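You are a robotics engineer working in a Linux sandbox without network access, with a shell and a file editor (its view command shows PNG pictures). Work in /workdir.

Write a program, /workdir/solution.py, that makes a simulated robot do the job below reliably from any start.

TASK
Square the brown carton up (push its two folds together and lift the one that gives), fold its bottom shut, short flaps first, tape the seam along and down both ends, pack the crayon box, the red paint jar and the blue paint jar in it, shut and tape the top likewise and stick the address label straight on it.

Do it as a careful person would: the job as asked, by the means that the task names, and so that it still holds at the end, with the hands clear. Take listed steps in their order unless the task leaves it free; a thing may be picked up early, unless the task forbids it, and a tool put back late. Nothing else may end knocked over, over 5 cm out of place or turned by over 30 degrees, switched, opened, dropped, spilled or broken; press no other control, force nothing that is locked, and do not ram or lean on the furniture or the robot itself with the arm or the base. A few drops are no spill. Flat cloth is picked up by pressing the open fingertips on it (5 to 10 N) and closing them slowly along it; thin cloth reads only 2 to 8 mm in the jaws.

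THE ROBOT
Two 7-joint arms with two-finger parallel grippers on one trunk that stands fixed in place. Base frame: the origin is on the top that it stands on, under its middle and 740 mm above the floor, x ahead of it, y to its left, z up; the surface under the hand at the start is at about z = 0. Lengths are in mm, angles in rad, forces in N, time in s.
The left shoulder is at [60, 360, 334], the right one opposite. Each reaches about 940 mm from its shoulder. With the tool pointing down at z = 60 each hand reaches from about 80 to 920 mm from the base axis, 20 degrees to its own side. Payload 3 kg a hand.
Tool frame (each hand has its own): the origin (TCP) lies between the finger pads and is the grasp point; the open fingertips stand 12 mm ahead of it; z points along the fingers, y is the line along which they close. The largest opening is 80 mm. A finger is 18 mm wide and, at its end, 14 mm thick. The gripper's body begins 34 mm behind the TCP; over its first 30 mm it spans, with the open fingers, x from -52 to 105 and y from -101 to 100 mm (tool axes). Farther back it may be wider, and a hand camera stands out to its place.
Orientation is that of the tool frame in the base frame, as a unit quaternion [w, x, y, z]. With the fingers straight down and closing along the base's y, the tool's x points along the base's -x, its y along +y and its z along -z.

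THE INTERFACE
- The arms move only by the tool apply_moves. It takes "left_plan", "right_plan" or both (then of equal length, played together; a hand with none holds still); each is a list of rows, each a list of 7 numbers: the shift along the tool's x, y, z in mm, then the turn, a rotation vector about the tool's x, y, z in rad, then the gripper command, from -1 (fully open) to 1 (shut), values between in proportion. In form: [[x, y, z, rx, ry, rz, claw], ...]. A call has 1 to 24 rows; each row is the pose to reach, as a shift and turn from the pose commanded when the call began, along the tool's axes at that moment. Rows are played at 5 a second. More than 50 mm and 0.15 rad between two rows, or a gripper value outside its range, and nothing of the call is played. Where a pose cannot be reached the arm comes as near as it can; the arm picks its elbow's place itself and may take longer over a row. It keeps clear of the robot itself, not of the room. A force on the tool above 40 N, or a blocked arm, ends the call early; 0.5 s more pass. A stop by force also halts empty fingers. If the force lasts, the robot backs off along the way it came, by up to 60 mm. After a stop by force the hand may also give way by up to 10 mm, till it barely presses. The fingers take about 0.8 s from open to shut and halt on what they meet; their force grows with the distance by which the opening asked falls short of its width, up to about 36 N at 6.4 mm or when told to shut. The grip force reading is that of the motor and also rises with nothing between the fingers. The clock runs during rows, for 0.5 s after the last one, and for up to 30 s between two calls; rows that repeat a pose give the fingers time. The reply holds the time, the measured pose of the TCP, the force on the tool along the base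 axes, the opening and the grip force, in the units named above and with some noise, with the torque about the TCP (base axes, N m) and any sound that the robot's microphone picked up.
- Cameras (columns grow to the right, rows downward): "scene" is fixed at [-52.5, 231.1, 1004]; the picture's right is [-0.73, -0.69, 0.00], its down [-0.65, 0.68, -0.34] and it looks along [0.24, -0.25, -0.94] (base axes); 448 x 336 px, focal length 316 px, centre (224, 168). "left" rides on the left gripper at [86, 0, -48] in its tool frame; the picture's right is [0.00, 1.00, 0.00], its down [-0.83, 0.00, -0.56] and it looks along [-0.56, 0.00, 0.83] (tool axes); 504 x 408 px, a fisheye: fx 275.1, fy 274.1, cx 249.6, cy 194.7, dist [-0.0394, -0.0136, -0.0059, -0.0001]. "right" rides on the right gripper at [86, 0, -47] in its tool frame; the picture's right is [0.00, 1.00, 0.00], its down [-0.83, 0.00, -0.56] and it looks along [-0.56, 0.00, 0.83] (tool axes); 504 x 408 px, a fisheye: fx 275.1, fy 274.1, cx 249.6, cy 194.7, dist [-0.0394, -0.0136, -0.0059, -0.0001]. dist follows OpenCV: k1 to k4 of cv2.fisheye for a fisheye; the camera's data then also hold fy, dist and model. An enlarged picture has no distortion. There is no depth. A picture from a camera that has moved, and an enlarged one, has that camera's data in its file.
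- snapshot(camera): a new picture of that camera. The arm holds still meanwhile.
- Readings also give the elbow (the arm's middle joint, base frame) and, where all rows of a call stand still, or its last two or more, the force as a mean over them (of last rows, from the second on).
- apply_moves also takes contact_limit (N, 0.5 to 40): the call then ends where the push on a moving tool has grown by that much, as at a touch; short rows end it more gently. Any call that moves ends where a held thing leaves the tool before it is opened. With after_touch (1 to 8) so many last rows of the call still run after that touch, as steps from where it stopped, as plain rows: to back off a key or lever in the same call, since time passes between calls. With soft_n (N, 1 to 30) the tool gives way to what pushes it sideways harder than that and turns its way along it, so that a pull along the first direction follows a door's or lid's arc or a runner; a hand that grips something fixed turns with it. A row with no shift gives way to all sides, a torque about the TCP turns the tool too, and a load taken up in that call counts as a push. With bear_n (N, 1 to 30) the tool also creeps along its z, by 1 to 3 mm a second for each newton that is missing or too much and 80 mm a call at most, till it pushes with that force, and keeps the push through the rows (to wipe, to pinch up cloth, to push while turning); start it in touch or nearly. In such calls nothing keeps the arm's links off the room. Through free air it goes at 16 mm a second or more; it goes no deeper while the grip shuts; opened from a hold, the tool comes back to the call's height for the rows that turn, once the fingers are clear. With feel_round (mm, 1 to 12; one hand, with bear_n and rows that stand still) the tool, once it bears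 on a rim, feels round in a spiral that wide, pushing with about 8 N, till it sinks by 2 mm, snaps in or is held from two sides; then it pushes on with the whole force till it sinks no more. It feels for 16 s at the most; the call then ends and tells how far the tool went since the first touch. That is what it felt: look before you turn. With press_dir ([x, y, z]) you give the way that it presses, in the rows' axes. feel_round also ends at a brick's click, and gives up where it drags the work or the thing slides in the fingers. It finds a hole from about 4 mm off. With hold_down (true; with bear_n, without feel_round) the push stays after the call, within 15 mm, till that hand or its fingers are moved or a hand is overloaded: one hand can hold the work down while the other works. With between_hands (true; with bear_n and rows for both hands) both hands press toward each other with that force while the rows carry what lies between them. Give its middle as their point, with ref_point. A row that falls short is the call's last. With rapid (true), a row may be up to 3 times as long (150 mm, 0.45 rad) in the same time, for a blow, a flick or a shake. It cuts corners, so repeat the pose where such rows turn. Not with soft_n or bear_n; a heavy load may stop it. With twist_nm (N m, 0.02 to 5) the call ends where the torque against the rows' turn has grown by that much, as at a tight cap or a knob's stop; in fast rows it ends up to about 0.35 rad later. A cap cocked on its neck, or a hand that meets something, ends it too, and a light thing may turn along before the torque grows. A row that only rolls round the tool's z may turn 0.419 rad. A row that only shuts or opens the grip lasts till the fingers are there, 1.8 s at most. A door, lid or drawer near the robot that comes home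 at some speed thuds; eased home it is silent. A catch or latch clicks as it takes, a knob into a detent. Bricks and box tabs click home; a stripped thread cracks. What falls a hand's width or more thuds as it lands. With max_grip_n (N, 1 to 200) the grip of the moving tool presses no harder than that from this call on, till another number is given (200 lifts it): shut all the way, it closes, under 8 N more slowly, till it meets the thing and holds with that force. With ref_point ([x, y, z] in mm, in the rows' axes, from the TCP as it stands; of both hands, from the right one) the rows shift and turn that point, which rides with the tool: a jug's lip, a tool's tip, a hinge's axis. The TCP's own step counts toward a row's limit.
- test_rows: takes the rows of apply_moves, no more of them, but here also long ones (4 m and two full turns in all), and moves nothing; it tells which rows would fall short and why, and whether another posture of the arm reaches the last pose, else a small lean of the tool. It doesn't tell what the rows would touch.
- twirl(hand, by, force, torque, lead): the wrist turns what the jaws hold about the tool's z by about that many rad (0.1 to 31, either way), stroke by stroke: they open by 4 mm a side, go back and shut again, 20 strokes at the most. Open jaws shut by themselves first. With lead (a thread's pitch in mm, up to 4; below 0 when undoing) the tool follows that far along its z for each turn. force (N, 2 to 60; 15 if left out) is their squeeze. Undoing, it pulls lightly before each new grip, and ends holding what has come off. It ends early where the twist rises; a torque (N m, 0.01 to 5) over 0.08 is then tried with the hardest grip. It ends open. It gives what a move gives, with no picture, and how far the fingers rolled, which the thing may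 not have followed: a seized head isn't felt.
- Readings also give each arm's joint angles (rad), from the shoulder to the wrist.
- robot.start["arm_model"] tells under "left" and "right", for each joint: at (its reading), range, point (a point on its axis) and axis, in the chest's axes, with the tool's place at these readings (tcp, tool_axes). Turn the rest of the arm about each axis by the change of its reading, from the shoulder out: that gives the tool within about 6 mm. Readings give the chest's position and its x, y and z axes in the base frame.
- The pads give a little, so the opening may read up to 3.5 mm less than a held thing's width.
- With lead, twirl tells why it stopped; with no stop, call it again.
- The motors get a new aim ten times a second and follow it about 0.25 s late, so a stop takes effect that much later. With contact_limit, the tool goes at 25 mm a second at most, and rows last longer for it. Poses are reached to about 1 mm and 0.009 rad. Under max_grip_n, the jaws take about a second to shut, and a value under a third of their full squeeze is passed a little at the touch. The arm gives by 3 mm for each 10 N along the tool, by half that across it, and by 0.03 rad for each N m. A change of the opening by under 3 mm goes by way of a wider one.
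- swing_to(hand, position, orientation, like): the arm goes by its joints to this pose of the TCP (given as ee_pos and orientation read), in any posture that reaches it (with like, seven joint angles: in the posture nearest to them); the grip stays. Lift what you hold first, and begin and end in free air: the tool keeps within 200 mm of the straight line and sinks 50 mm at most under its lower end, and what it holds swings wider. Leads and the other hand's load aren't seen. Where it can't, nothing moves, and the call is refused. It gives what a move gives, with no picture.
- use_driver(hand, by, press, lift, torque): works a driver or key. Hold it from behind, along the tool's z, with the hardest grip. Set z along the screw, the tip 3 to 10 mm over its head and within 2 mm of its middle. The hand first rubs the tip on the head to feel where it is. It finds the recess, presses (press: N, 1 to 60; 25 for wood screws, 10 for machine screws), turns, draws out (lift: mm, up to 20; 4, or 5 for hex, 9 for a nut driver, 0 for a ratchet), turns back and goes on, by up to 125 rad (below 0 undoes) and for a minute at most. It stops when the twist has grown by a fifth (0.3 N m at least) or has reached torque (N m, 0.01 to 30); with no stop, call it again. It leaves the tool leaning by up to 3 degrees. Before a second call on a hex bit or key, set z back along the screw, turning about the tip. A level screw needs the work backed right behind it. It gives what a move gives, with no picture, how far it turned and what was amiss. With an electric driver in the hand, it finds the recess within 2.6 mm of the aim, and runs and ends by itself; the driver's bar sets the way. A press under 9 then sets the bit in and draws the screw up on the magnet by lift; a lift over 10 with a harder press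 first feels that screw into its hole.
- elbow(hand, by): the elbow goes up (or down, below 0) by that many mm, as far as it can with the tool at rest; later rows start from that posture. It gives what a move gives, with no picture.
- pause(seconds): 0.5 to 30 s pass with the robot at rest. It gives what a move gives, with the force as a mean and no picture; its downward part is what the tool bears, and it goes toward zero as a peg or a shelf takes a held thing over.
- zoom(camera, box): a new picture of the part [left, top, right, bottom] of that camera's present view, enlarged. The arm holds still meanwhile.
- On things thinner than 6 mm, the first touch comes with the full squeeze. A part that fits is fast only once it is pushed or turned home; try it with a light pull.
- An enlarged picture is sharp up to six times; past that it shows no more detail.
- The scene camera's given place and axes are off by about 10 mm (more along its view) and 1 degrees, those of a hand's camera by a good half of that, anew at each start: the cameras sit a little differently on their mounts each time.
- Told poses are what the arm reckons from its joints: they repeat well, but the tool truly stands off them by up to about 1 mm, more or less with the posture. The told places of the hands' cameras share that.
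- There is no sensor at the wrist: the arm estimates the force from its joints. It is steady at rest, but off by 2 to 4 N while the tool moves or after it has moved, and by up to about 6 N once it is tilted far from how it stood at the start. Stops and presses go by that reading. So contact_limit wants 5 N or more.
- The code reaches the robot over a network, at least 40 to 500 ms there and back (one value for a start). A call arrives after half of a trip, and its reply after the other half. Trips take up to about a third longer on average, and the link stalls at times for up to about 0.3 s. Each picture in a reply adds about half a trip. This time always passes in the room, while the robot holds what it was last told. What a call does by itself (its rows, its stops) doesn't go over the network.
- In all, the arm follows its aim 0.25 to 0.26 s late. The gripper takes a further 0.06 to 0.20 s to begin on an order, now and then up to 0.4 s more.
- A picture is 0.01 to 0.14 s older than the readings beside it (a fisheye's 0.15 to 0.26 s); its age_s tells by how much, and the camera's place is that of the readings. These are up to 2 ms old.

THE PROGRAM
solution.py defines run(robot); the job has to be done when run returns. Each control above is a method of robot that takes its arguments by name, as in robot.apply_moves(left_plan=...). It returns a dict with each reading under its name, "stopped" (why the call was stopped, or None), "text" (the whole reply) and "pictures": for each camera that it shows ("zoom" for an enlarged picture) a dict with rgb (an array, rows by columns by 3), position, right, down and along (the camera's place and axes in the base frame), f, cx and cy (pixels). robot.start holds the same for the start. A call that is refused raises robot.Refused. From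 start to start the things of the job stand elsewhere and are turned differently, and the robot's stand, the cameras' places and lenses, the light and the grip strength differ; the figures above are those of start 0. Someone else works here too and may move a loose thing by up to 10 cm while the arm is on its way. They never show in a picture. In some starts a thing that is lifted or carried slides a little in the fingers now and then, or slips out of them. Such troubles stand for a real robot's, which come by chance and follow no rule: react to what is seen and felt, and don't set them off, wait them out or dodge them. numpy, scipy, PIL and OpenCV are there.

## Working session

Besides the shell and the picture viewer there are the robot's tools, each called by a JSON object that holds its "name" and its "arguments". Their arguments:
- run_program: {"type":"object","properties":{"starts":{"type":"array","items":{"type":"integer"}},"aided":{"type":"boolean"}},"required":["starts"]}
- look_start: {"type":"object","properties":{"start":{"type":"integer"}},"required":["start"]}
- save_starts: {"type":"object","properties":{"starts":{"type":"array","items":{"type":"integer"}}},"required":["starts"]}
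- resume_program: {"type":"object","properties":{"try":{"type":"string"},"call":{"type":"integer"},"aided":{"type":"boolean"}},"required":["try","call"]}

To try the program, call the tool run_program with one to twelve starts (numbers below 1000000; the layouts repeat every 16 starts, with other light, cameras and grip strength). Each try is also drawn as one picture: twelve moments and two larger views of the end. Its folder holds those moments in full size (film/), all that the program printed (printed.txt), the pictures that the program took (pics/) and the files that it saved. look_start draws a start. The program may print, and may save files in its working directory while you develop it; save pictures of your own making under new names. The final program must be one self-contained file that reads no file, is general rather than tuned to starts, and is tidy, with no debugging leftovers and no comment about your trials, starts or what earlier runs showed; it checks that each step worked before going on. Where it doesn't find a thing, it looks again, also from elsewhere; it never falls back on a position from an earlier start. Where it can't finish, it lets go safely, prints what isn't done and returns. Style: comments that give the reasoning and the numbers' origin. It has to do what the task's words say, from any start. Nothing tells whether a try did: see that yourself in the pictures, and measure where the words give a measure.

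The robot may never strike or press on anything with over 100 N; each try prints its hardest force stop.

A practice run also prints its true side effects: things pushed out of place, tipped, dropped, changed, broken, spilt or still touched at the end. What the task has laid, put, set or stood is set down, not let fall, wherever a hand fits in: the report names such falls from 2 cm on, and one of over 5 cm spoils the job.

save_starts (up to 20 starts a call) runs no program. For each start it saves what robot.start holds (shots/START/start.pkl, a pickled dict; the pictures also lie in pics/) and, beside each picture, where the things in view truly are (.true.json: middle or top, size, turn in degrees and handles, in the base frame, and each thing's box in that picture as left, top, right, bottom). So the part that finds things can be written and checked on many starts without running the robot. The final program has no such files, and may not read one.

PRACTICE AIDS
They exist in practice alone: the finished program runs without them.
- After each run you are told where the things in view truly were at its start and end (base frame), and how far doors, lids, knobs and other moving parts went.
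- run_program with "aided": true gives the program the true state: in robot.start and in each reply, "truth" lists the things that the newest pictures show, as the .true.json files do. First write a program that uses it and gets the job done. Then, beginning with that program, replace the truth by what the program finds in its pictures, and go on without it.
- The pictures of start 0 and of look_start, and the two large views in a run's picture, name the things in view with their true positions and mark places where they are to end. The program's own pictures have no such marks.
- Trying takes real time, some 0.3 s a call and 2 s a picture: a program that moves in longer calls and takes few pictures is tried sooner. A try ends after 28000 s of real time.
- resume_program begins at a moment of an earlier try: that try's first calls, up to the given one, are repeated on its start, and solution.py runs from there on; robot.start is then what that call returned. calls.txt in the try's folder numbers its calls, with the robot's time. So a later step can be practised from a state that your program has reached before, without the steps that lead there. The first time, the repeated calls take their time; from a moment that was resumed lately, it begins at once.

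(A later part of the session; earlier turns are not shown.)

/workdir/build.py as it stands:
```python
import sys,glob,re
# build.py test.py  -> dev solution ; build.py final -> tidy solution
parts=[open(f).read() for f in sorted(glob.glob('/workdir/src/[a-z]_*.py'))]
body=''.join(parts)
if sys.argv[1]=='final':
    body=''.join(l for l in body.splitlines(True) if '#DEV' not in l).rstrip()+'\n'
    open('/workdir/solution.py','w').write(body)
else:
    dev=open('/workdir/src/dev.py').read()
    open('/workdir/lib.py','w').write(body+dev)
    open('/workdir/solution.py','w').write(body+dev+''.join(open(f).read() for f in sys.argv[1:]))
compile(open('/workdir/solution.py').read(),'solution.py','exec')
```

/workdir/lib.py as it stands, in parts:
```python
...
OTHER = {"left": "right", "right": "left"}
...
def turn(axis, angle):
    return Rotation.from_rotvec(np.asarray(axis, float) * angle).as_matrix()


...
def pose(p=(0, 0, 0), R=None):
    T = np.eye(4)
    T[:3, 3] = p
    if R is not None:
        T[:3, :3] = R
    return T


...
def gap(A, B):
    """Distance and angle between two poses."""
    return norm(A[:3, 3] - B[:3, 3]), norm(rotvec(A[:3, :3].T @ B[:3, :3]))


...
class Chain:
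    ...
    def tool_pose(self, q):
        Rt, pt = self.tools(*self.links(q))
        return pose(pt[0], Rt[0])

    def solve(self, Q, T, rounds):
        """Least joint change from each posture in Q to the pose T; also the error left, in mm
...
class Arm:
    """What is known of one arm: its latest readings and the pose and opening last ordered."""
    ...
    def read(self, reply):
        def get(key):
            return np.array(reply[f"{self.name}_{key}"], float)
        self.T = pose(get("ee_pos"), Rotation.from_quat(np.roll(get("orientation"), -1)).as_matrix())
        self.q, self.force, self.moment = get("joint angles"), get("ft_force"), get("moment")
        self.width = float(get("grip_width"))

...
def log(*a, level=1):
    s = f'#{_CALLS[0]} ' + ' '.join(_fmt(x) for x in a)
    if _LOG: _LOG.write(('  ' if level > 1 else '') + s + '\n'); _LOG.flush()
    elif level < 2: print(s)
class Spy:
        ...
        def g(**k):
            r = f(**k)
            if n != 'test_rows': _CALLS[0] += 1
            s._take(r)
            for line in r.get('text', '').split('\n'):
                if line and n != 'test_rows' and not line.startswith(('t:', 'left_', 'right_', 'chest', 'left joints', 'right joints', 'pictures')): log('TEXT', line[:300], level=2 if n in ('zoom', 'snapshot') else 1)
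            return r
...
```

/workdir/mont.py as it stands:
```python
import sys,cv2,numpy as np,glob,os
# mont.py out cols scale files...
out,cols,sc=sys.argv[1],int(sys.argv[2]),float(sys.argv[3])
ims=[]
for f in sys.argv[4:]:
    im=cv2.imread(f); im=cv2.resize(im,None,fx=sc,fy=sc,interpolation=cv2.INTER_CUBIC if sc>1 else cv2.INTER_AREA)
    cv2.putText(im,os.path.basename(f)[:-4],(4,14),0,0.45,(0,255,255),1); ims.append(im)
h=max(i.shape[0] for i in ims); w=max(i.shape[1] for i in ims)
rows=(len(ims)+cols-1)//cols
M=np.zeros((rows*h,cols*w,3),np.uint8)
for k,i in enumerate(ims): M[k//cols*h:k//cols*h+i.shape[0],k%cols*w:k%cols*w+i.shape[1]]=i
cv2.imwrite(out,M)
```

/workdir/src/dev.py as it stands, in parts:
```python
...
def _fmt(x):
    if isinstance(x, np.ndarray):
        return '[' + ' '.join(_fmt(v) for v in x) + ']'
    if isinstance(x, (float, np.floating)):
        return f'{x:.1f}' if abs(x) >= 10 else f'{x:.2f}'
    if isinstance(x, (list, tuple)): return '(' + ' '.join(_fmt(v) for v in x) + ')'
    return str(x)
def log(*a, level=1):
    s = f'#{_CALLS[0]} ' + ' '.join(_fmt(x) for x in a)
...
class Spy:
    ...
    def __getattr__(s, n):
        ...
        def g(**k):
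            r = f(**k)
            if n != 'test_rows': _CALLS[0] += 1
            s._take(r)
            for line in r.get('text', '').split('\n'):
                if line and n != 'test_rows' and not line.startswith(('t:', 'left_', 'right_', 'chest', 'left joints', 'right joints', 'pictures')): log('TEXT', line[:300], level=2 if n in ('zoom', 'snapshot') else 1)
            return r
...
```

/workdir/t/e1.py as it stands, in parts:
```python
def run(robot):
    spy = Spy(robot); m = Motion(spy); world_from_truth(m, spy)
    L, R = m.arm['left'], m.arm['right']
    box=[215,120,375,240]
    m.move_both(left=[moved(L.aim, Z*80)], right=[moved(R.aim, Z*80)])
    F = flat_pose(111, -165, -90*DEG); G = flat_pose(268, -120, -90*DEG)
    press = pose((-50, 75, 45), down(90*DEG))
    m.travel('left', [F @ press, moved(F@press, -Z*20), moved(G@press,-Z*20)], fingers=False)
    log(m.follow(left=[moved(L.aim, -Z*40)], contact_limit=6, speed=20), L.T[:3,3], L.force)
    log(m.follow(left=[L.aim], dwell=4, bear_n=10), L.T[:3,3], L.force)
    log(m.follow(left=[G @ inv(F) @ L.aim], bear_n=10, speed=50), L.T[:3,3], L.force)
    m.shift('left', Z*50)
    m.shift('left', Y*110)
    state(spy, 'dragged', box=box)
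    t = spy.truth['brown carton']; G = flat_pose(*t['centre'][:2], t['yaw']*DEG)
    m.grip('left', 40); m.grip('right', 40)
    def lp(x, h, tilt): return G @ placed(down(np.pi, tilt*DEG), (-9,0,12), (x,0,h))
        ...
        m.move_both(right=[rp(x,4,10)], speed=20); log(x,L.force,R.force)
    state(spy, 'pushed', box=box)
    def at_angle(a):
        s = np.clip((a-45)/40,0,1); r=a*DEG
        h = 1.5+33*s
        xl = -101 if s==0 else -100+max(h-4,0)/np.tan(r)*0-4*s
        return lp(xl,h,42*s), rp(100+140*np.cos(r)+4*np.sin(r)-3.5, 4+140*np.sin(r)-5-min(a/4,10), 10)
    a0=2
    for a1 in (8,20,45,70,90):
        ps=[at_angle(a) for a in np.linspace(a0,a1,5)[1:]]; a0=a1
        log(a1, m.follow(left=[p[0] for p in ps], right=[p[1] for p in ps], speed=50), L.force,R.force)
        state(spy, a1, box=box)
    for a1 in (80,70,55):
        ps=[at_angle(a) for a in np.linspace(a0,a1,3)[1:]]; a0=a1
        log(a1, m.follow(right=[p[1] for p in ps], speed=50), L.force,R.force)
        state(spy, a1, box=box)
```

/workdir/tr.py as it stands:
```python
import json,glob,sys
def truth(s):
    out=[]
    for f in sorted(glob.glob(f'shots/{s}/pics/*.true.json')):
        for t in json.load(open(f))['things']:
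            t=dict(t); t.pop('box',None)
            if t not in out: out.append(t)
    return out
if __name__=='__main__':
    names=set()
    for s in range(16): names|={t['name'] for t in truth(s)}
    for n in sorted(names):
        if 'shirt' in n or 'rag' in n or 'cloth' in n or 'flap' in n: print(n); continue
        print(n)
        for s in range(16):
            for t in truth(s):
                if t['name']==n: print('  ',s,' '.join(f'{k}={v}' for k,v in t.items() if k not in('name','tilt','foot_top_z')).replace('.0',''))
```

{"name": "run_program", "arguments": {"starts": [14], "aided": true}}

```text
start 14: the program crashed; ended at 22 s after 12 calls; force stops 0; side effects: none; picture: runs/005_start14/film.png
truly, at the start (base frame, mm): crayon box middle [337.0, 247.0, 17.0], turned -176.0 degrees; brown carton inside top [68.0, -165.0, 74.0], turned -90.0 degrees; paint jar middle [384.0, 161.0, 26.0], turned -179.0 degrees; paint jar middle [294.0, 159.0, 26.0], turned -179.0 degrees; address label middle [22.0, 165.0, 75.0], turned -90.0 degrees; carton leaflet middle [510.0, -165.0, 133.0], turned -90.0 degrees; goods board middle [338.0, 205.0, 3.0], turned -179.0 degrees; purple painting shirt middle [370.0, 541.0, 6.0], its own corners (two of the hem, then the upper outer ends) [[203.0, 310.0, 8.0], [536.0, 310.0, 3.0], [622.0, 655.0, 3.0], [118.0, 655.0, 8.0]], the middle of its top edge [370.0, 744.0, 6.0], 100% lying open; orange painting shirt middle [330.0, 541.0, 2.0], its own corners (two of the hem, then the upper outer ends) [[163.0, 310.0, 2.0], [497.0, 310.0, 2.0], [582.0, 656.0, 2.0], [78.0, 656.0, 3.0]], the middle of its top edge [330.0, 744.0, 2.0], 100% lying open
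truly, at the end (base frame, mm): brown carton middle [267.0, -122.0, 2.0], turned -90.0 degrees; crayon box middle [337.0, 247.0, 17.0], turned -176.0 degrees; brown carton inside top [225.0, -121.0, 74.0], turned -90.0 degrees; paint jar middle [384.0, 161.0, 26.0], turned -179.0 degrees; paint jar middle [294.0, 159.0, 26.0], turned -179.0 degrees; address label middle [22.0, 165.0, 75.0], turned -90.0 degrees; brown carton left top flap middle [347.0, -92.0, 8.0], turned to 0.4 degrees (shut 90.0, open 0.0); brown carton left wall middle [267.0, -91.0, 8.0], turned to 2.0 degrees (shut 90.0, open 0.0); brown carton front top flap middle [351.0, -122.0, 2.0], turned to 0.0 degrees (shut 90.0, open 0.0); goods board middle [338.0, 205.0, 3.0], turned -179.0 degrees; brown carton left bottom flap middle [187.0, -91.0, 8.0], turned to 0.0 degrees (shut 90.0, open 0.0); brown carton front bottom flap middle [183.0, -121.0, 2.0], turned to 0.0 degrees (shut 90.0, open 0.0); carton leaflet middle [510.0, -165.0, 133.0], turned -90.0 degrees; brown carton back top flap middle [350.0, -262.0, 11.0], turned to 0.0 degrees (shut 90.0, open 0.0); label feeder middle [60.0, 165.0, 38.0], turned -90.0 degrees; brown carton back wall middle [266.0, -262.0, 11.0], turned to 178.0 degrees (shut 90.0, open 0.0)
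truly, parts that move: brown carton left top flap turns from 90 (shut) to 0 (open) degrees: 0 at the start, 0 to 0.4 on the way, 0.4 at the end; brown carton front top flap turns from 90 (shut) to 0 (open) degrees: 0 at the start, 0 to 0 on the way, 0 at the end; brown carton left wall turns from 90 (shut) to 0 (open) degrees: 2 at the start, 2 to 2 on the way, 2 at the end; brown carton back top flap turns from 90 (shut) to 0 (open) degrees: 0 at the start, 0 to 0 on the way, 0 at the end; brown carton left bottom flap turns from 90 (shut) to 0 (open) degrees: 0 at the start, 0 to 0 on the way, 0 at the end; brown carton front bottom flap turns from 90 (shut) to 0 (open) degrees: 0 at the start, 0 to 0 on the way, 0 at the end; brown carton back wall turns from 90 (shut) to 0 (open) degrees: 178 at the start, 178 to 178 on the way, 178 at the end; brown carton back bottom flap turns from 90 (shut) to 0 (open) degrees: 0 at the start, 0 to 0 on the way, 0 at the end
Traceback (most recent call last):
  File "solution.py", line 558, in run
    m.travel('left', [lp(-110,40,0), lp(-110,2,0), lp(-100,2,0), lp(-100,35,42)], fingers=False)
    ~~~~~~~~^^^^^^^^^^^^^^^^^^^^^^^^^^^^^^^^^^^^^^^^^^^^^^^^^^^^^^^^^^^^^^^^^^^^^^^^^^^^^^^^^^^^
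  File "solution.py", line 420, in travel
    raise Failed(f"the {hand} hand found no way to {np.round(path[0][:3, 3])}")
<run_path>.Failed: the left hand found no way to [267.  -3.  52.]
```

```bash
cd /workdir; cat > last.sh <<'E'
#!/bin/bash
# last.sh [cols scale] : log of the last run + montage of its zoom pictures
d=$(ls -d /workdir/runs/* | tail -1); echo $d
grep -v '^  ' $d/log.txt | cut -c1-${W:-260} | tail -${N:-60}
f=$(ls $d/pics/*.png | grep -v '/000_' | tail -${P:-12})
[ -n "$f" ] && python3 /workdir/mont.py /workdir/v/m.png ${1:-4} ${2:-0.8} $f
E
chmod +x last.sh; ./last.sh
```

```text
/workdir/runs/005_start14
#1 travel left [186.0 -115.0 45.0] margins [1.26 1.26 1.26]
#2 swing left [386.0 120.0 198.9] q [0.35 -0.03 0.27 2.44 0.05 1.08 -0.40] off 0.17 None
#5 TEXT stopped in row 7 (left hand): the force on the tool changed by as much as was asked; the commanded pose now lies on the row's line, as far along as the tool got
#5 rows left t 9.60 [186.2 -115.0 23.0] err [0.20 -0.00 18.0] 0.00 F [-0.30 0.20 1.00] w 80.1 q [1.19 0.48 0.10 2.38 -0.16 0.28 -1.71] stopped in row 7 (left hand): the force on the tool changed by as much as was asked; the commanded pose now lies on the row's
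#5 stopped in row 7 (left hand): the force on the tool changed by as much as was asked; the commanded pose now lies on the row's line, as far along as the tool got [186.2 -115.0 23.0] [-0.30 0.20 1.00]
#6 None [186.3 -115.1 22.2] [-1.20 1.80 9.30]
#7 None [342.9 -72.4 21.9] [-5.20 -2.70 9.30]
#10 STATE dragged back T=0 back wall=178 brown carton [267.0, -122.0, 2.0] yaw -90.0 tilt 0; front B=0 front T=0 left B=0 left T=0 left wall=2
#12 travel left [267.0 -3.00 52.0] margins [-2.01 -2.01 -2.01]
#12 travel left [267.0 -3.00 52.0] margins [-2.01 -2.01 -2.01]
#12 travel left [267.0 -3.00 52.0] margins [-2.01 -2.01 -2.01]
#12 travel left [267.0 -3.00 52.0] margins [-2.01 -2.01 -2.01]
#12 travel left [267.0 -3.00 52.0] margins [-2.01 -2.01 -2.01]
#12 travel left [267.0 -3.00 52.0] margins [-2.01 -2.01 -2.01]
```

```bash
cd /workdir; sed -i 's/lp(-100,35,42)\], fingers=False/lp(-100,40,42)], fingers=False, least=-3/; s/h = 1.5+33\*s/h = 1.5+38*s/' t/e1.py; python3 - <<'E'
p='/workdir/src/dev.py'; s=open(p).read()
s=s.replace("    return str(x)\n","    return str(x).split('; the commanded')[0].replace('the force on the tool changed by as much as was asked','touch')\n").replace("('t:', 'left_'","('t:', 'stopped', 'left_'")
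open(p,'w').write(s)
E
python3 build.py t/common.py t/e1.py
```

```text
(no output)
```

{"name": "run_program", "arguments": {"starts": [14], "aided": true}}

```text
start 14: the program ran to its end; ended at 60 s after 42 calls; force stops 1, the hardest at 47 N; side effects: none; picture: runs/006_start14/film.png
truly, at the start (base frame, mm): crayon box middle [337.0, 247.0, 17.0], turned -176.0 degrees; brown carton inside top [68.0, -165.0, 74.0], turned -90.0 degrees; paint jar middle [384.0, 161.0, 26.0], turned -179.0 degrees; paint jar middle [294.0, 159.0, 26.0], turned -179.0 degrees; address label middle [22.0, 165.0, 75.0], turned -90.0 degrees; carton leaflet middle [510.0, -165.0, 133.0], turned -90.0 degrees; goods board middle [338.0, 205.0, 3.0], turned -179.0 degrees; purple painting shirt middle [370.0, 541.0, 6.0], its own corners (two of the hem, then the upper outer ends) [[203.0, 310.0, 8.0], [536.0, 310.0, 3.0], [622.0, 655.0, 3.0], [118.0, 655.0, 8.0]], the middle of its top edge [370.0, 744.0, 6.0], 100% lying open; orange painting shirt middle [330.0, 541.0, 2.0], its own corners (two of the hem, then the upper outer ends) [[163.0, 310.0, 2.0], [497.0, 310.0, 2.0], [582.0, 656.0, 2.0], [78.0, 656.0, 3.0]], the middle of its top edge [330.0, 744.0, 2.0], 100% lying open
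truly, at the end (base frame, mm): brown carton middle [267.0, -119.0, 2.0], turned -90.0 degrees; crayon box middle [337.0, 247.0, 17.0], turned -176.0 degrees; brown carton inside top [225.0, -119.0, 74.0], turned -90.0 degrees; paint jar middle [384.0, 161.0, 26.0], turned -179.0 degrees; paint jar middle [294.0, 159.0, 26.0], turned -179.0 degrees; address label middle [22.0, 165.0, 75.0], turned -90.0 degrees; brown carton left wall middle [267.0, -89.0, 8.0], turned to 2.0 degrees (shut 90.0, open 0.0); brown carton back wall middle [268.0, -259.0, 11.0], turned to 178.0 degrees (shut 90.0, open 0.0); brown carton left bottom flap middle [187.0, -89.0, 9.0], turned to -0.9 degrees (shut 90.0, open 0.0); brown carton left top flap middle [347.0, -89.0, 8.0], turned to 0.2 degrees (shut 90.0, open 0.0); brown carton back bottom flap middle [184.0, -259.0, 11.0], turned to -0.2 degrees (shut 90.0, open 0.0); brown carton back top flap middle [352.0, -259.0, 11.0], turned to 0.1 degrees (shut 90.0, open 0.0); brown carton front bottom flap middle [184.0, -119.0, 2.0], turned to 0.9 degrees (shut 90.0, open 0.0); brown carton front top flap middle [351.0, -119.0, 2.0], turned to 0.2 degrees (shut 90.0, open 0.0); goods board middle [338.0, 205.0, 3.0], turned -179.0 degrees; red tape gun middle [170.0, -515.0, 29.0], turned 10.0 degrees
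truly, parts that move: brown carton left top flap turns from 90 (shut) to 0 (open) degrees: 0 at the start, 0 to 0.4 on the way, 0.2 at the end; brown carton front top flap turns from 90 (shut) to 0 (open) degrees: 0 at the start, 0 to 0.2 on the way, 0.2 at the end; brown carton left wall turns from 90 (shut) to 0 (open) degrees: 2 at the start, 2 to 11 on the way, 2 at the end; brown carton left bottom flap turns from 90 (shut) to 0 (open) degrees: 0 at the start, -0.9 to 0 on the way, -0.9 at the end; brown carton back top flap turns from 90 (shut) to 0 (open) degrees: 0 at the start, 0 to 0.1 on the way, 0.1 at the end; brown carton front bottom flap turns from 90 (shut) to 0 (open) degrees: 0 at the start, 0 to 0.9 on the way, 0.9 at the end; brown carton back wall turns from 90 (shut) to 0 (open) degrees: 178 at the start, 169 to 178 on the way, 178 at the end; brown carton back bottom flap turns from 90 (shut) to 0 (open) degrees: 0 at the start, -0.2 to 7.1 on the way, -0.2 at the end
```

```bash
cd /workdir; ./last.sh 5 0.7
```

```text
/workdir/runs/006_start14
#1 travel left [186.0 -115.0 45.0] margins [1.26 1.26 1.26]
#2 swing left [386.4 121.4 198.8] q [0.35 -0.03 0.27 2.43 0.06 1.09 -0.40] off 0.17 None
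#5 rows left t 9.60 [186.2 -114.8 23.4] err [0.20 0.20 18.4] 0.00 F [-0.90 0.90 1.50] w 80.1 q [1.19 0.48 0.10 2.38 -0.15 0.29 -1.72] stopped in row 7 (left hand): touch
#5 stopped in row 7 (left hand): touch [186.2 -114.8 23.4] [-0.90 0.90 1.50]
#6 None [186.4 -115.1 22.0] [-1.70 2.30 9.40]
#7 None [342.3 -72.1 21.8] [-5.60 -2.00 9.00]
#10 STATE dragged back T=0 back wall=178 brown carton [266.0, -121.0, 2.0] yaw -90.0 tilt 0; front B=0 front T=0 left B=0 left T=0 left wall=2
#12 travel left [266.0 -2.00 52.0] margins [2.99 2.99 2.99]
#17 swing right [675.8 -363.6 371.3] q [0.12 -0.01 -0.06 2.14 -0.90 0.65 -0.67] off 0.16 None
#22 [-1.20 0.20 -0.80] [-1.00 0.90 1.60]
#23 240 [-0.80 0.60 -0.80] [-0.50 0.80 1.60]
#24 238 [-0.60 1.70 -0.80] [-0.80 -0.70 2.30]
#25 236.5 [-1.20 4.20 0.40] [0.00 -3.90 1.80]
#26 STATE pushed back B=0 back T=0 back wall=178 front B=0 front T=0 left B=0 left T=0 left wall=2 red tape gun [170.0, -515.0, 29.0] yaw 10.0 tilt 0;
#27 8 None [-1.20 5.70 0.70] [1.00 -5.70 1.00]
#28 STATE 8 back B=0 back T=0 back wall=178 front B=0 front T=0 left B=0 left T=0 left wall=2 red tape gun [170.0, -515.0, 29.0] yaw 10.0 tilt 0;
#29 20 None [-0.30 13.8 4.60] [-2.00 -8.50 -2.00]
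#30 STATE 20 back B=7 back T=0 back wall=169 brown carton [266.0, -116.0, 7.0] yaw -90.0 tilt 3; front B=1 front T=0 left B=-0 left T=0 left wall=11 red tape gun [170.0, -515.0, 29.0] yaw 10.0 tilt 0; right B=-7
#31 TEXT stops so far: 1, the hardest at 47 N
#31 rows left t 48.9 [265.9 -5.00 14.7] err [-0.10 6.00 1.20] 0.01 F [-0.20 -0.40 -1.00] w 40.0 q [-0.22 0.90 1.04 2.47 -1.46 0.76 0.45] stopped in row 6 (right hand): the force on the tool passed its limit at 47 N (the readings are from after the stop)
#31 rows right t 48.9 [266.3 -358.8 70.5] err [0.30 -28.5 -27.7] 0.03 F [-0.80 1.60 3.30] w 40.0 q [-0.41 0.17 0.04 2.82 -2.56 -0.24 -2.51] stopped in row 6 (right hand): the force on the tool passed its limit at 47 N (the readings are from after the stop)
#31 45 stopped in row 6 (right hand): the force on the tool passed its limit at 47 N (the readings are from after the stop) [-0.20 -0.40 -1.00] [-0.80 1.60 3.30]
#32 STATE 45 back B=-0 back T=0 back wall=178 front B=1 front T=0 left B=-1 left T=0 left wall=2 red tape gun [170.0, -515.0, 29.0] yaw 10.0 tilt 0;
#33 TEXT stops so far: 1, the hardest at 47 N
#33 70 None [-0.10 -1.00 -2.60] [-1.50 0.40 1.00]
#34 STATE 70 back B=-0 back T=0 back wall=178 brown carton [267.0, -119.0, 2.0] yaw -90.0 tilt 0; front B=1 front T=0 left B=-1 left T=0 left wall=2 red tape gun [170.0, -515.0, 29.0] yaw 10.0 tilt 0;
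#35 TEXT stops so far: 1, the hardest at 47 N
#35 90 None [-0.30 -0.50 -2.60] [-1.10 -0.10 1.60]
#36 STATE 90 back B=-0 back T=0 back wall=178 brown carton [267.0, -119.0, 2.0] yaw -90.0 tilt 0; front B=1 front T=0 left B=-1 left T=0 left wall=2
#37 TEXT stops so far: 1, the hardest at 47 N
#37 80 None [0.10 -0.50 -2.60] [-0.70 -0.10 2.70]
#38 STATE 80 back B=-0 back T=0 back wall=178 brown carton [267.0, -119.0, 2.0] yaw -90.0 tilt 0; front B=1 front T=0 left B=-1 left T=0 left wall=2
#39 TEXT stops so far: 1, the hardest at 47 N
#39 70 None [-0.10 -0.60 -2.40] [1.20 2.30 3.00]
#40 STATE 70 back B=-0 back T=0 back wall=178 brown carton [267.0, -119.0, 2.0] yaw -90.0 tilt 0; front B=1 front T=0 left B=-1 left T=0 left wall=2 red tape gun [170.0, -515.0, 29.0] yaw 10.0 tilt 0;
#41 TEXT stops so far: 1, the hardest at 47 N
#41 55 None [0.10 -0.80 -2.80] [-0.60 0.90 3.30]
#42 STATE 55 back B=-0 back T=0 back wall=178 brown carton [267.0, -119.0, 2.0] yaw -90.0 tilt 0; front B=1 front T=0 left B=-1 left T=0 left wall=2 red tape gun [170.0, -515.0, 29.0] yaw 10.0 tilt 0;
```

View /workdir/v/m.png

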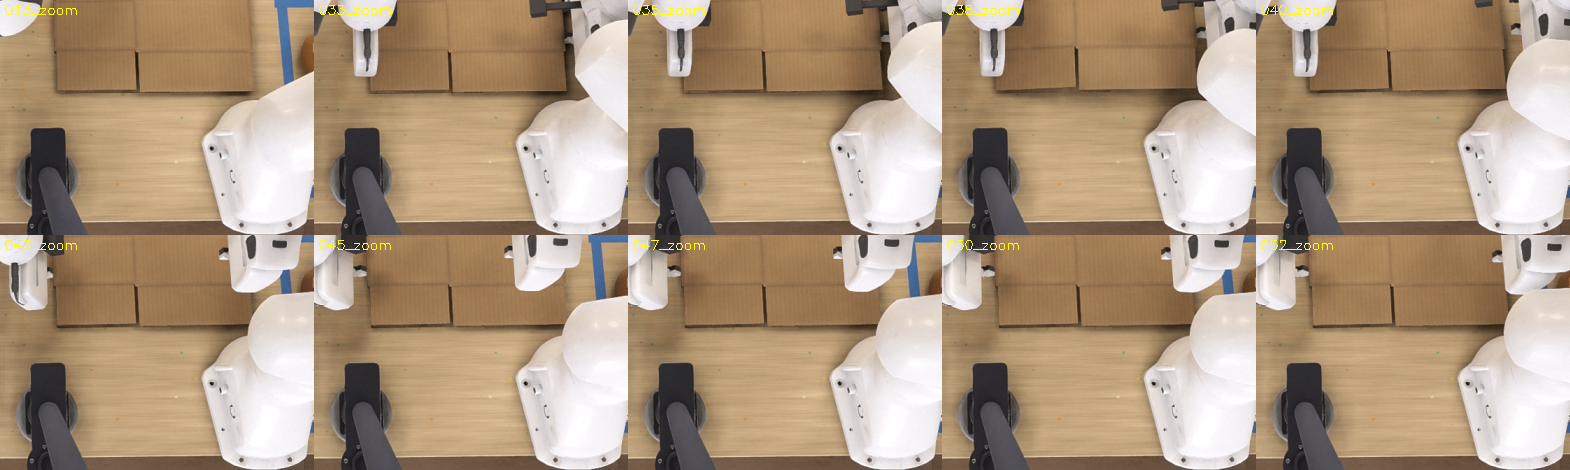

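```bash
cd /workdir; d=runs/006_start14; ls $d/film; grep -E '^  #(2[7-9]|30|31) ' $d/log.txt | cut -c1-200; python3 mont.py v/m.png 2 1.6 $d/pics/038_zoom.png $d/film/0[78]*
```

```text
00_0s.png
01_6s.png
02_11s.png
03_17s.png
04_23s.png
05_29s.png
06_36s.png
07_41s.png
08_47s.png
09_52s.png
10_58s.png
11_60s.png
  #27 rows left t 45.1 [265.8 -9.90 13.1] err [-0.20 1.10 -0.40] 0.00 F [-1.20 5.70 0.70] w 40.0 q [-0.21 0.92 1.04 2.46 -1.46 0.75 0.44] None
  #27 rows right t 45.1 [266.1 -368.3 26.7] err [0.10 -0.66 -0.04] 0.00 F [1.00 -5.70 1.00] w 40.0 q [-0.74 0.37 0.25 2.78 -2.48 -0.10 -2.74] None
  #28 TEXT 2.80 times; it has an f, cx and cy of its own
  #29 rows left t 46.9 [266.3 -7.60 13.4] err [0.30 3.40 -0.10] 0.01 F [-0.30 13.8 4.60] w 40.0 q [-0.22 0.91 1.04 2.46 -1.46 0.76 0.44] None
  #29 rows right t 46.9 [266.0 -363.3 51.3] err [-0.00 -1.93 -0.84] 0.01 F [-2.00 -8.50 -2.00] w 39.8 q [-0.60 0.26 0.15 2.81 -2.48 -0.19 -2.68] None
  #30 TEXT 2.80 times; it has an f, cx and cy of its own
```

View /workdir/v/m.png

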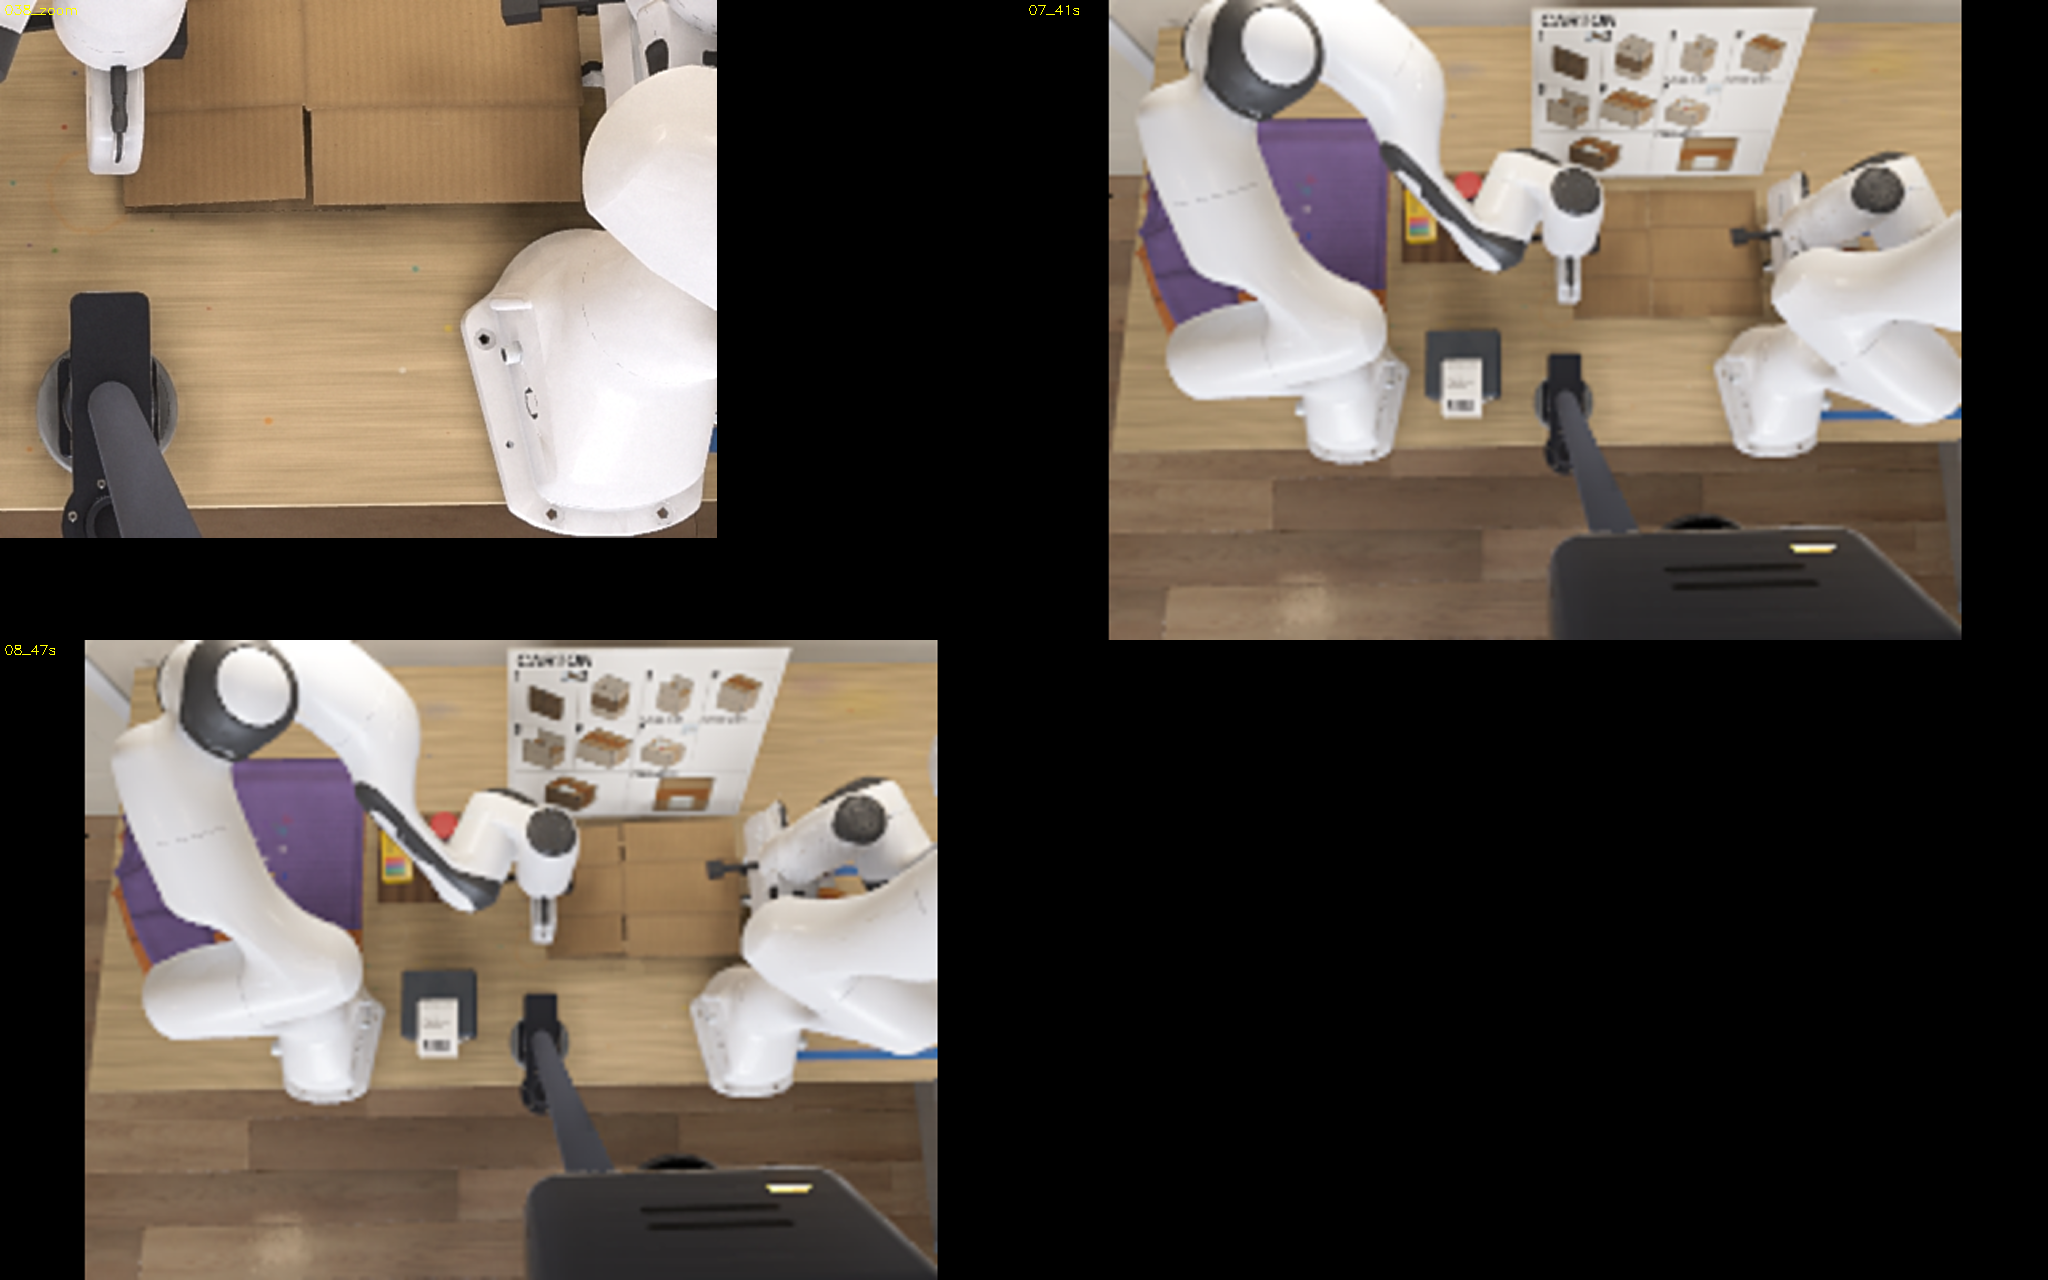

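```bash
cd /workdir; sed -i 's/G = flat_pose(268, -120/G = flat_pose(285, -90/; s/box=\[215,120,375,240\]/box=[190,60,370,195]/; s/for a1 in (8,20,45,70,90)/for a1 in (20,45,70,90)/' t/e1.py; python3 build.py t/common.py t/e1.py
```

```text
(no output)
```

{"name": "run_program", "arguments": {"starts": [14], "aided": true}}

```text
start 14: the program crashed; ended at 1 s after 1 calls; force stops 0; side effects: none; picture: runs/007_start14/film.png
truly, at the start (base frame, mm): crayon box middle [337.0, 247.0, 17.0], turned -176.0 degrees; brown carton inside top [68.0, -165.0, 74.0], turned -90.0 degrees; paint jar middle [384.0, 161.0, 26.0], turned -179.0 degrees; paint jar middle [294.0, 159.0, 26.0], turned -179.0 degrees; address label middle [22.0, 165.0, 75.0], turned -90.0 degrees; carton leaflet middle [510.0, -165.0, 133.0], turned -90.0 degrees; goods board middle [338.0, 205.0, 3.0], turned -179.0 degrees; purple painting shirt middle [370.0, 541.0, 6.0], its own corners (two of the hem, then the upper outer ends) [[203.0, 310.0, 8.0], [536.0, 310.0, 3.0], [622.0, 655.0, 3.0], [118.0, 655.0, 8.0]], the middle of its top edge [370.0, 744.0, 6.0], 100% lying open; orange painting shirt middle [330.0, 541.0, 2.0], its own corners (two of the hem, then the upper outer ends) [[163.0, 310.0, 2.0], [497.0, 310.0, 2.0], [582.0, 656.0, 2.0], [78.0, 656.0, 3.0]], the middle of its top edge [330.0, 744.0, 2.0], 100% lying open
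truly, at the end (base frame, mm): crayon box middle [337.0, 247.0, 17.0], turned -176.0 degrees; brown carton inside top [68.0, -165.0, 74.0], turned -90.0 degrees; paint jar middle [384.0, 161.0, 26.0], turned -179.0 degrees; paint jar middle [294.0, 159.0, 26.0], turned -179.0 degrees; address label middle [22.0, 165.0, 75.0], turned -90.0 degrees; carton leaflet middle [510.0, -165.0, 133.0], turned -90.0 degrees; goods board middle [338.0, 205.0, 3.0], turned -179.0 degrees; purple painting shirt middle [370.0, 541.0, 6.0], its own corners (two of the hem, then the upper outer ends) [[203.0, 310.0, 8.0], [536.0, 310.0, 3.0], [622.0, 655.0, 3.0], [118.0, 655.0, 8.0]], the middle of its top edge [370.0, 744.0, 6.0], 100% lying open
Traceback (most recent call last):
  File "solution.py", line 547, in run
    m.travel('left', [F @ press, moved(F@press, -Z*20), moved(G@press,-Z*20)], fingers=False)
    ~~~~~~~~^^^^^^^^^^^^^^^^^^^^^^^^^^^^^^^^^^^^^^^^^^^^^^^^^^^^^^^^^^^^^^^^^^^^^^^^^^^^^^^^^
  File "solution.py", line 420, in travel
    raise Failed(f"the {hand} hand found no way to {np.round(path[0][:3, 3])}")
<run_path>.Failed: the left hand found no way to [ 186. -115.   45.]
```

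```bash
cd /workdir; N=22 ./last.sh 5 0.7
```

```text
/workdir/runs/007_start14
#1 travel left [186.0 -115.0 45.0] margins [-13.8 -13.8 -13.8]
#1 travel left [186.0 -115.0 45.0] margins [-13.8 -13.8 -13.8]
#1 travel left [186.0 -115.0 45.0] margins [-13.8 -13.8 -13.8]
#1 travel left [186.0 -115.0 45.0] margins [-13.8 -13.8 -13.8]
#1 travel left [186.0 -115.0 45.0] margins [-13.8 -13.8 -13.8]
#1 travel left [186.0 -115.0 45.0] margins [-13.8 -13.8 -13.8]
```

View /workdir/v/m.png

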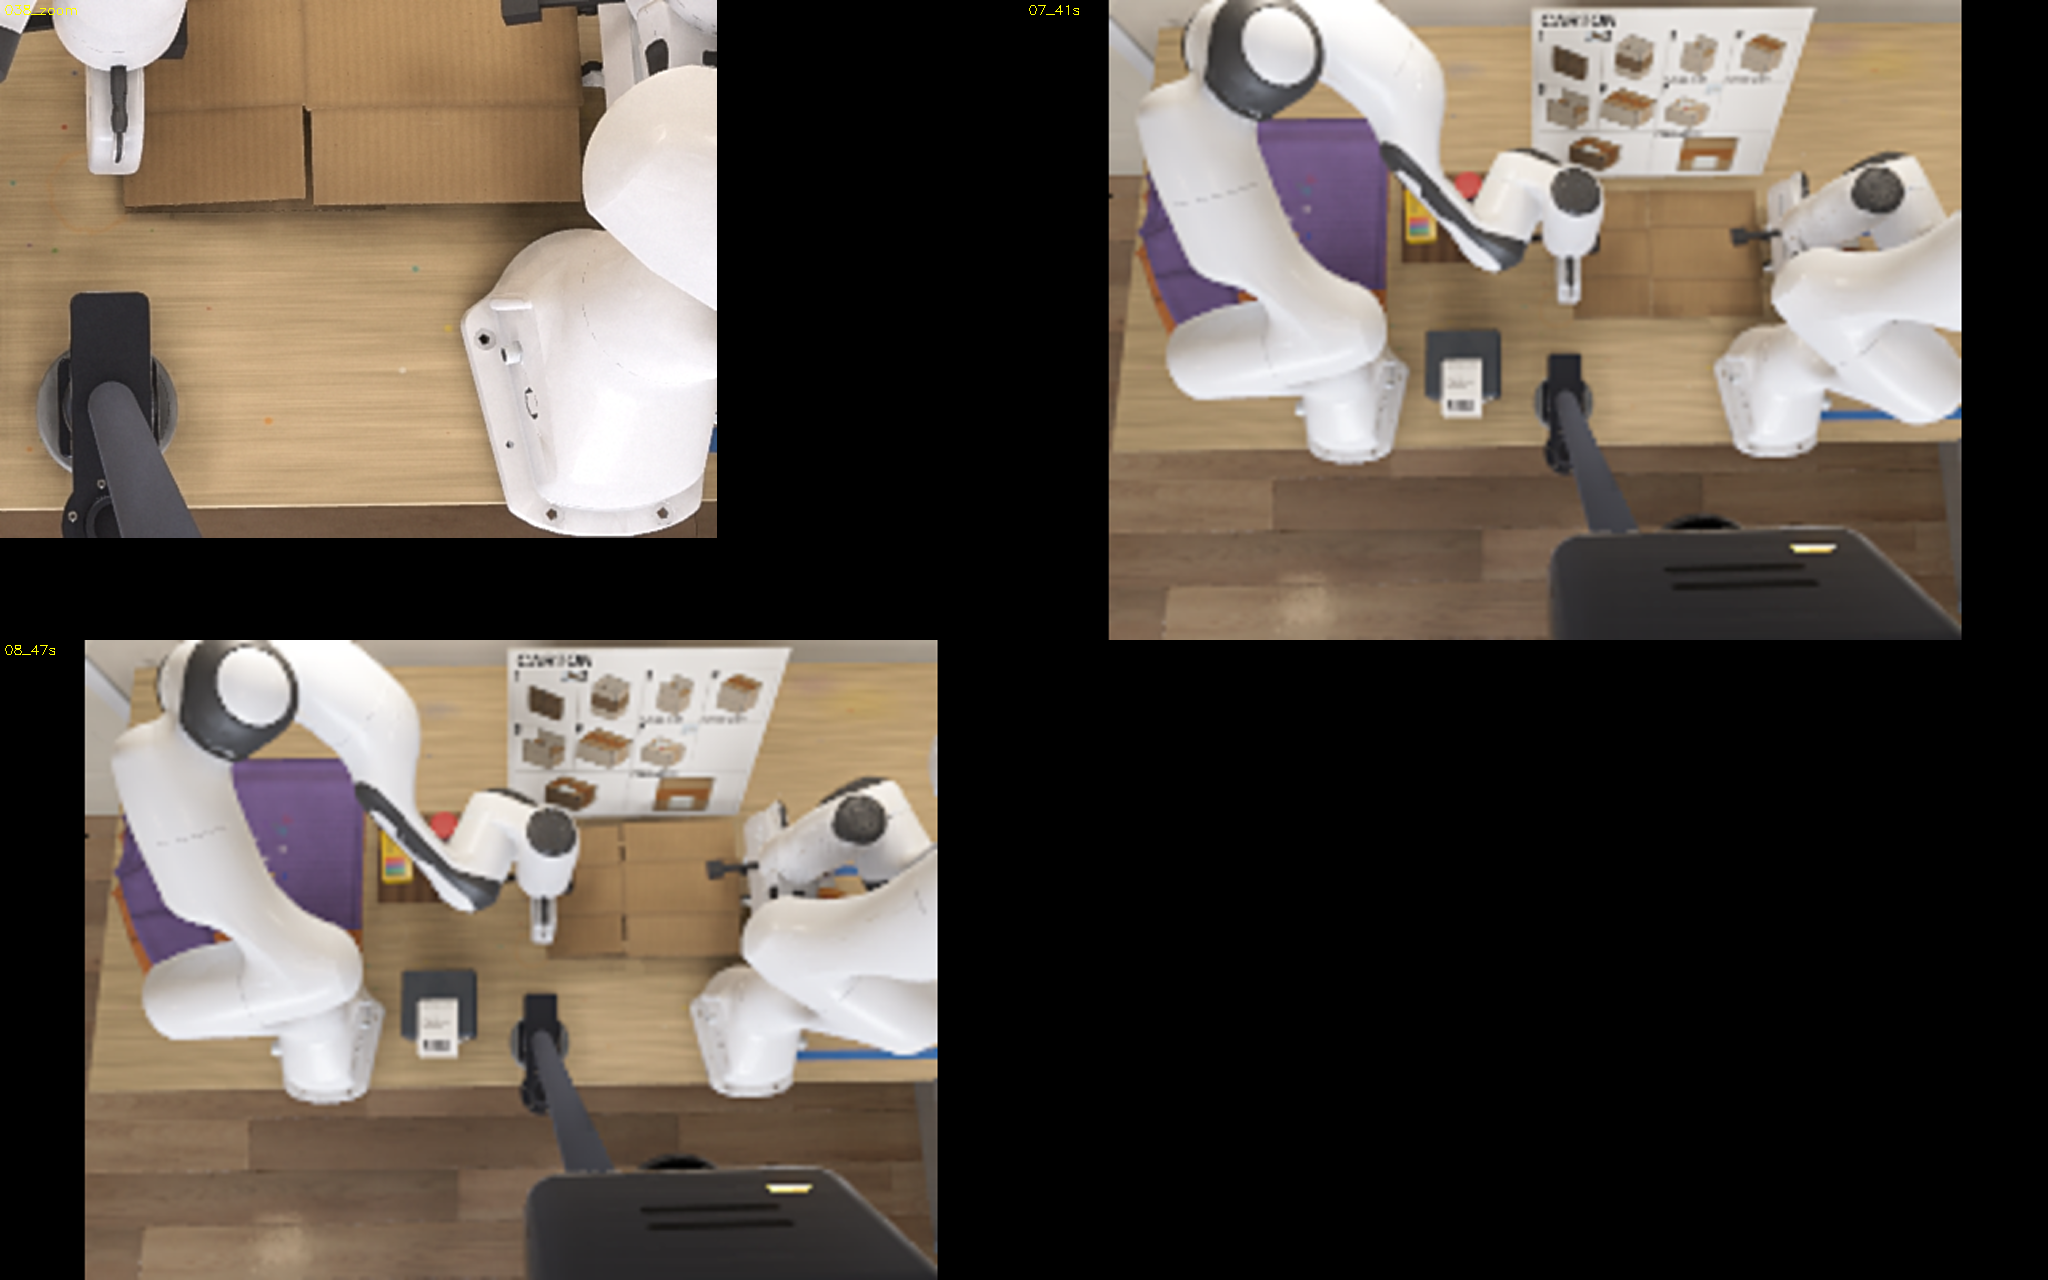

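```bash
cd /workdir; sed -i 's/^f=\$(ls/rm -f \/workdir\/v\/m.png; f=$(ls/' last.sh; cat > mock.py <<'E'
import sys,pickle,runpy,numpy as np
from scipy.spatial.transform import Rotation
import lib
from lib import *
from tr import truth
class Mock:
    class Refused(Exception): pass
    def __init__(s,start):
        s.start=pickle.load(open(f'/workdir/shots/{start}/start.pkl','rb')); s.tr=truth(start); s.start['truth']=s.tr
        s.a={h:Arm(h,s.start) for h in OTHER}; s.t=0; s.n=0; s.trace=[]
    def rep(s,stopped=None):
        r={'stopped':stopped,'t':round(s.t,1),'text':'','pictures':{}}; s.n+=1
        for h,a in s.a.items():
            T=a.chain.tool_pose(a.q)
            r.update({h+'_ee_pos':T[:3,3],h+'_orientation':np.roll(Rotation.from_matrix(T[:3,:3]).as_quat(),1),h+'_joint angles':a.q,h+'_ft_force':[0,0,0],h+'_moment':[0,0,0],h+'_grip_width':a.opening})
        return r
    def swing_to(s,hand,position,orientation,like=None):
        a=s.a[hand]; a.aim=pose(position,Rotation.from_quat(np.roll(orientation,-1)).as_matrix())
        a.q=a.chain.solve(np.array(like),a.aim,20)[0][0]; s.t+=1.5; return s.rep()
    def apply_moves(s,left_plan=None,right_plan=None,**k):
        for h,p in (('left',left_plan),('right',right_plan)):
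            if p is None: continue
            a=s.a[h]; A=a.aim; assert 1<=len(p)<=24
            for row in p:
                T=A@pose(row[:3],turn(row[3:6],1)); d=gap(T,a.aim); assert d[0]<=50.01 and d[1]<=0.1501,d
                a.aim=T; a.q=a.chain.solve(a.q,T,8)[0][0]; a.opening=(1-row[6])*40
            n=len(p)
        s.t+=n/5+.5
        return s.rep('the force on the tool changed by as much as was asked' if 'contact_limit' in k else None)
    def pause(s,seconds): s.t+=seconds; return s.rep()
    def snapshot(s,camera): r=s.rep(); r['pictures']={camera:s.start['pictures'][camera]}; return r
    def zoom(s,camera,box): r=s.rep(); r['pictures']={'zoom':s.start['pictures']['scene']}; return r
if __name__=='__main__':
    m=Mock(int(sys.argv[1])); g=runpy.run_path('/workdir/solution.py'); g['run'].__globals__['MOCK']=True
    g['run'](m); print('mock ok',m.t,'s',m.n,'calls')
E
echo 'MOCK = False' >> src/dev.py
sed -i 's/press = pose((-50, 75, 45)/press = pose((-50, 50, 45)/; s/    t = spy.truth\[.brown carton.\]; G = /    if not MOCK: t = spy.truth["brown carton"]; G = /' t/e1.py; python3 build.py t/common.py t/e1.py; time python3 mock.py 14 | tail -3
```

```text
#12 travel left [285.0 29.0 52.0] margins [-21.4 -21.4 -21.4]
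#12 travel left [285.0 29.0 52.0] margins [-21.4 -21.4 -21.4]
#12 travel left [285.0 29.0 52.0] margins [-21.4 -21.4 -21.4]Traceback (most recent call last):
  File "/workdir/mock.py", line 35, in <module>
    g['run'](m); print('mock ok',m.t,'s',m.n,'calls')
    ~~~~~~~~^^^
  File "/workdir/solution.py", line 559, in run
    m.travel('left', [lp(-110,40,0), lp(-110,2,0), lp(-100,2,0), lp(-100,40,42)], fingers=False, least=-3)
    ~~~~~~~~^^^^^^^^^^^^^^^^^^^^^^^^^^^^^^^^^^^^^^^^^^^^^^^^^^^^^^^^^^^^^^^^^^^^^^^^^^^^^^^^^^^^^^^^^^^^^^
  File "/workdir/solution.py", line 420, in travel
    raise Failed(f"the {hand} hand found no way to {np.round(path[0][:3, 3])}")
<run_path>.Failed: the left hand found no way to [285.  29.  52.]

real	0m0.801s
user	0m0.926s
sys	0m0.075s
```

```bash
cd /workdir; sed -i 's/G = flat_pose(285, -90/G = flat_pose(287, -120/' t/e1.py; python3 build.py t/common.py t/e1.py; python3 mock.py 14 2>&1 | tail -1
```

```text
mock ok 43.499999999999986 s 38 calls
```

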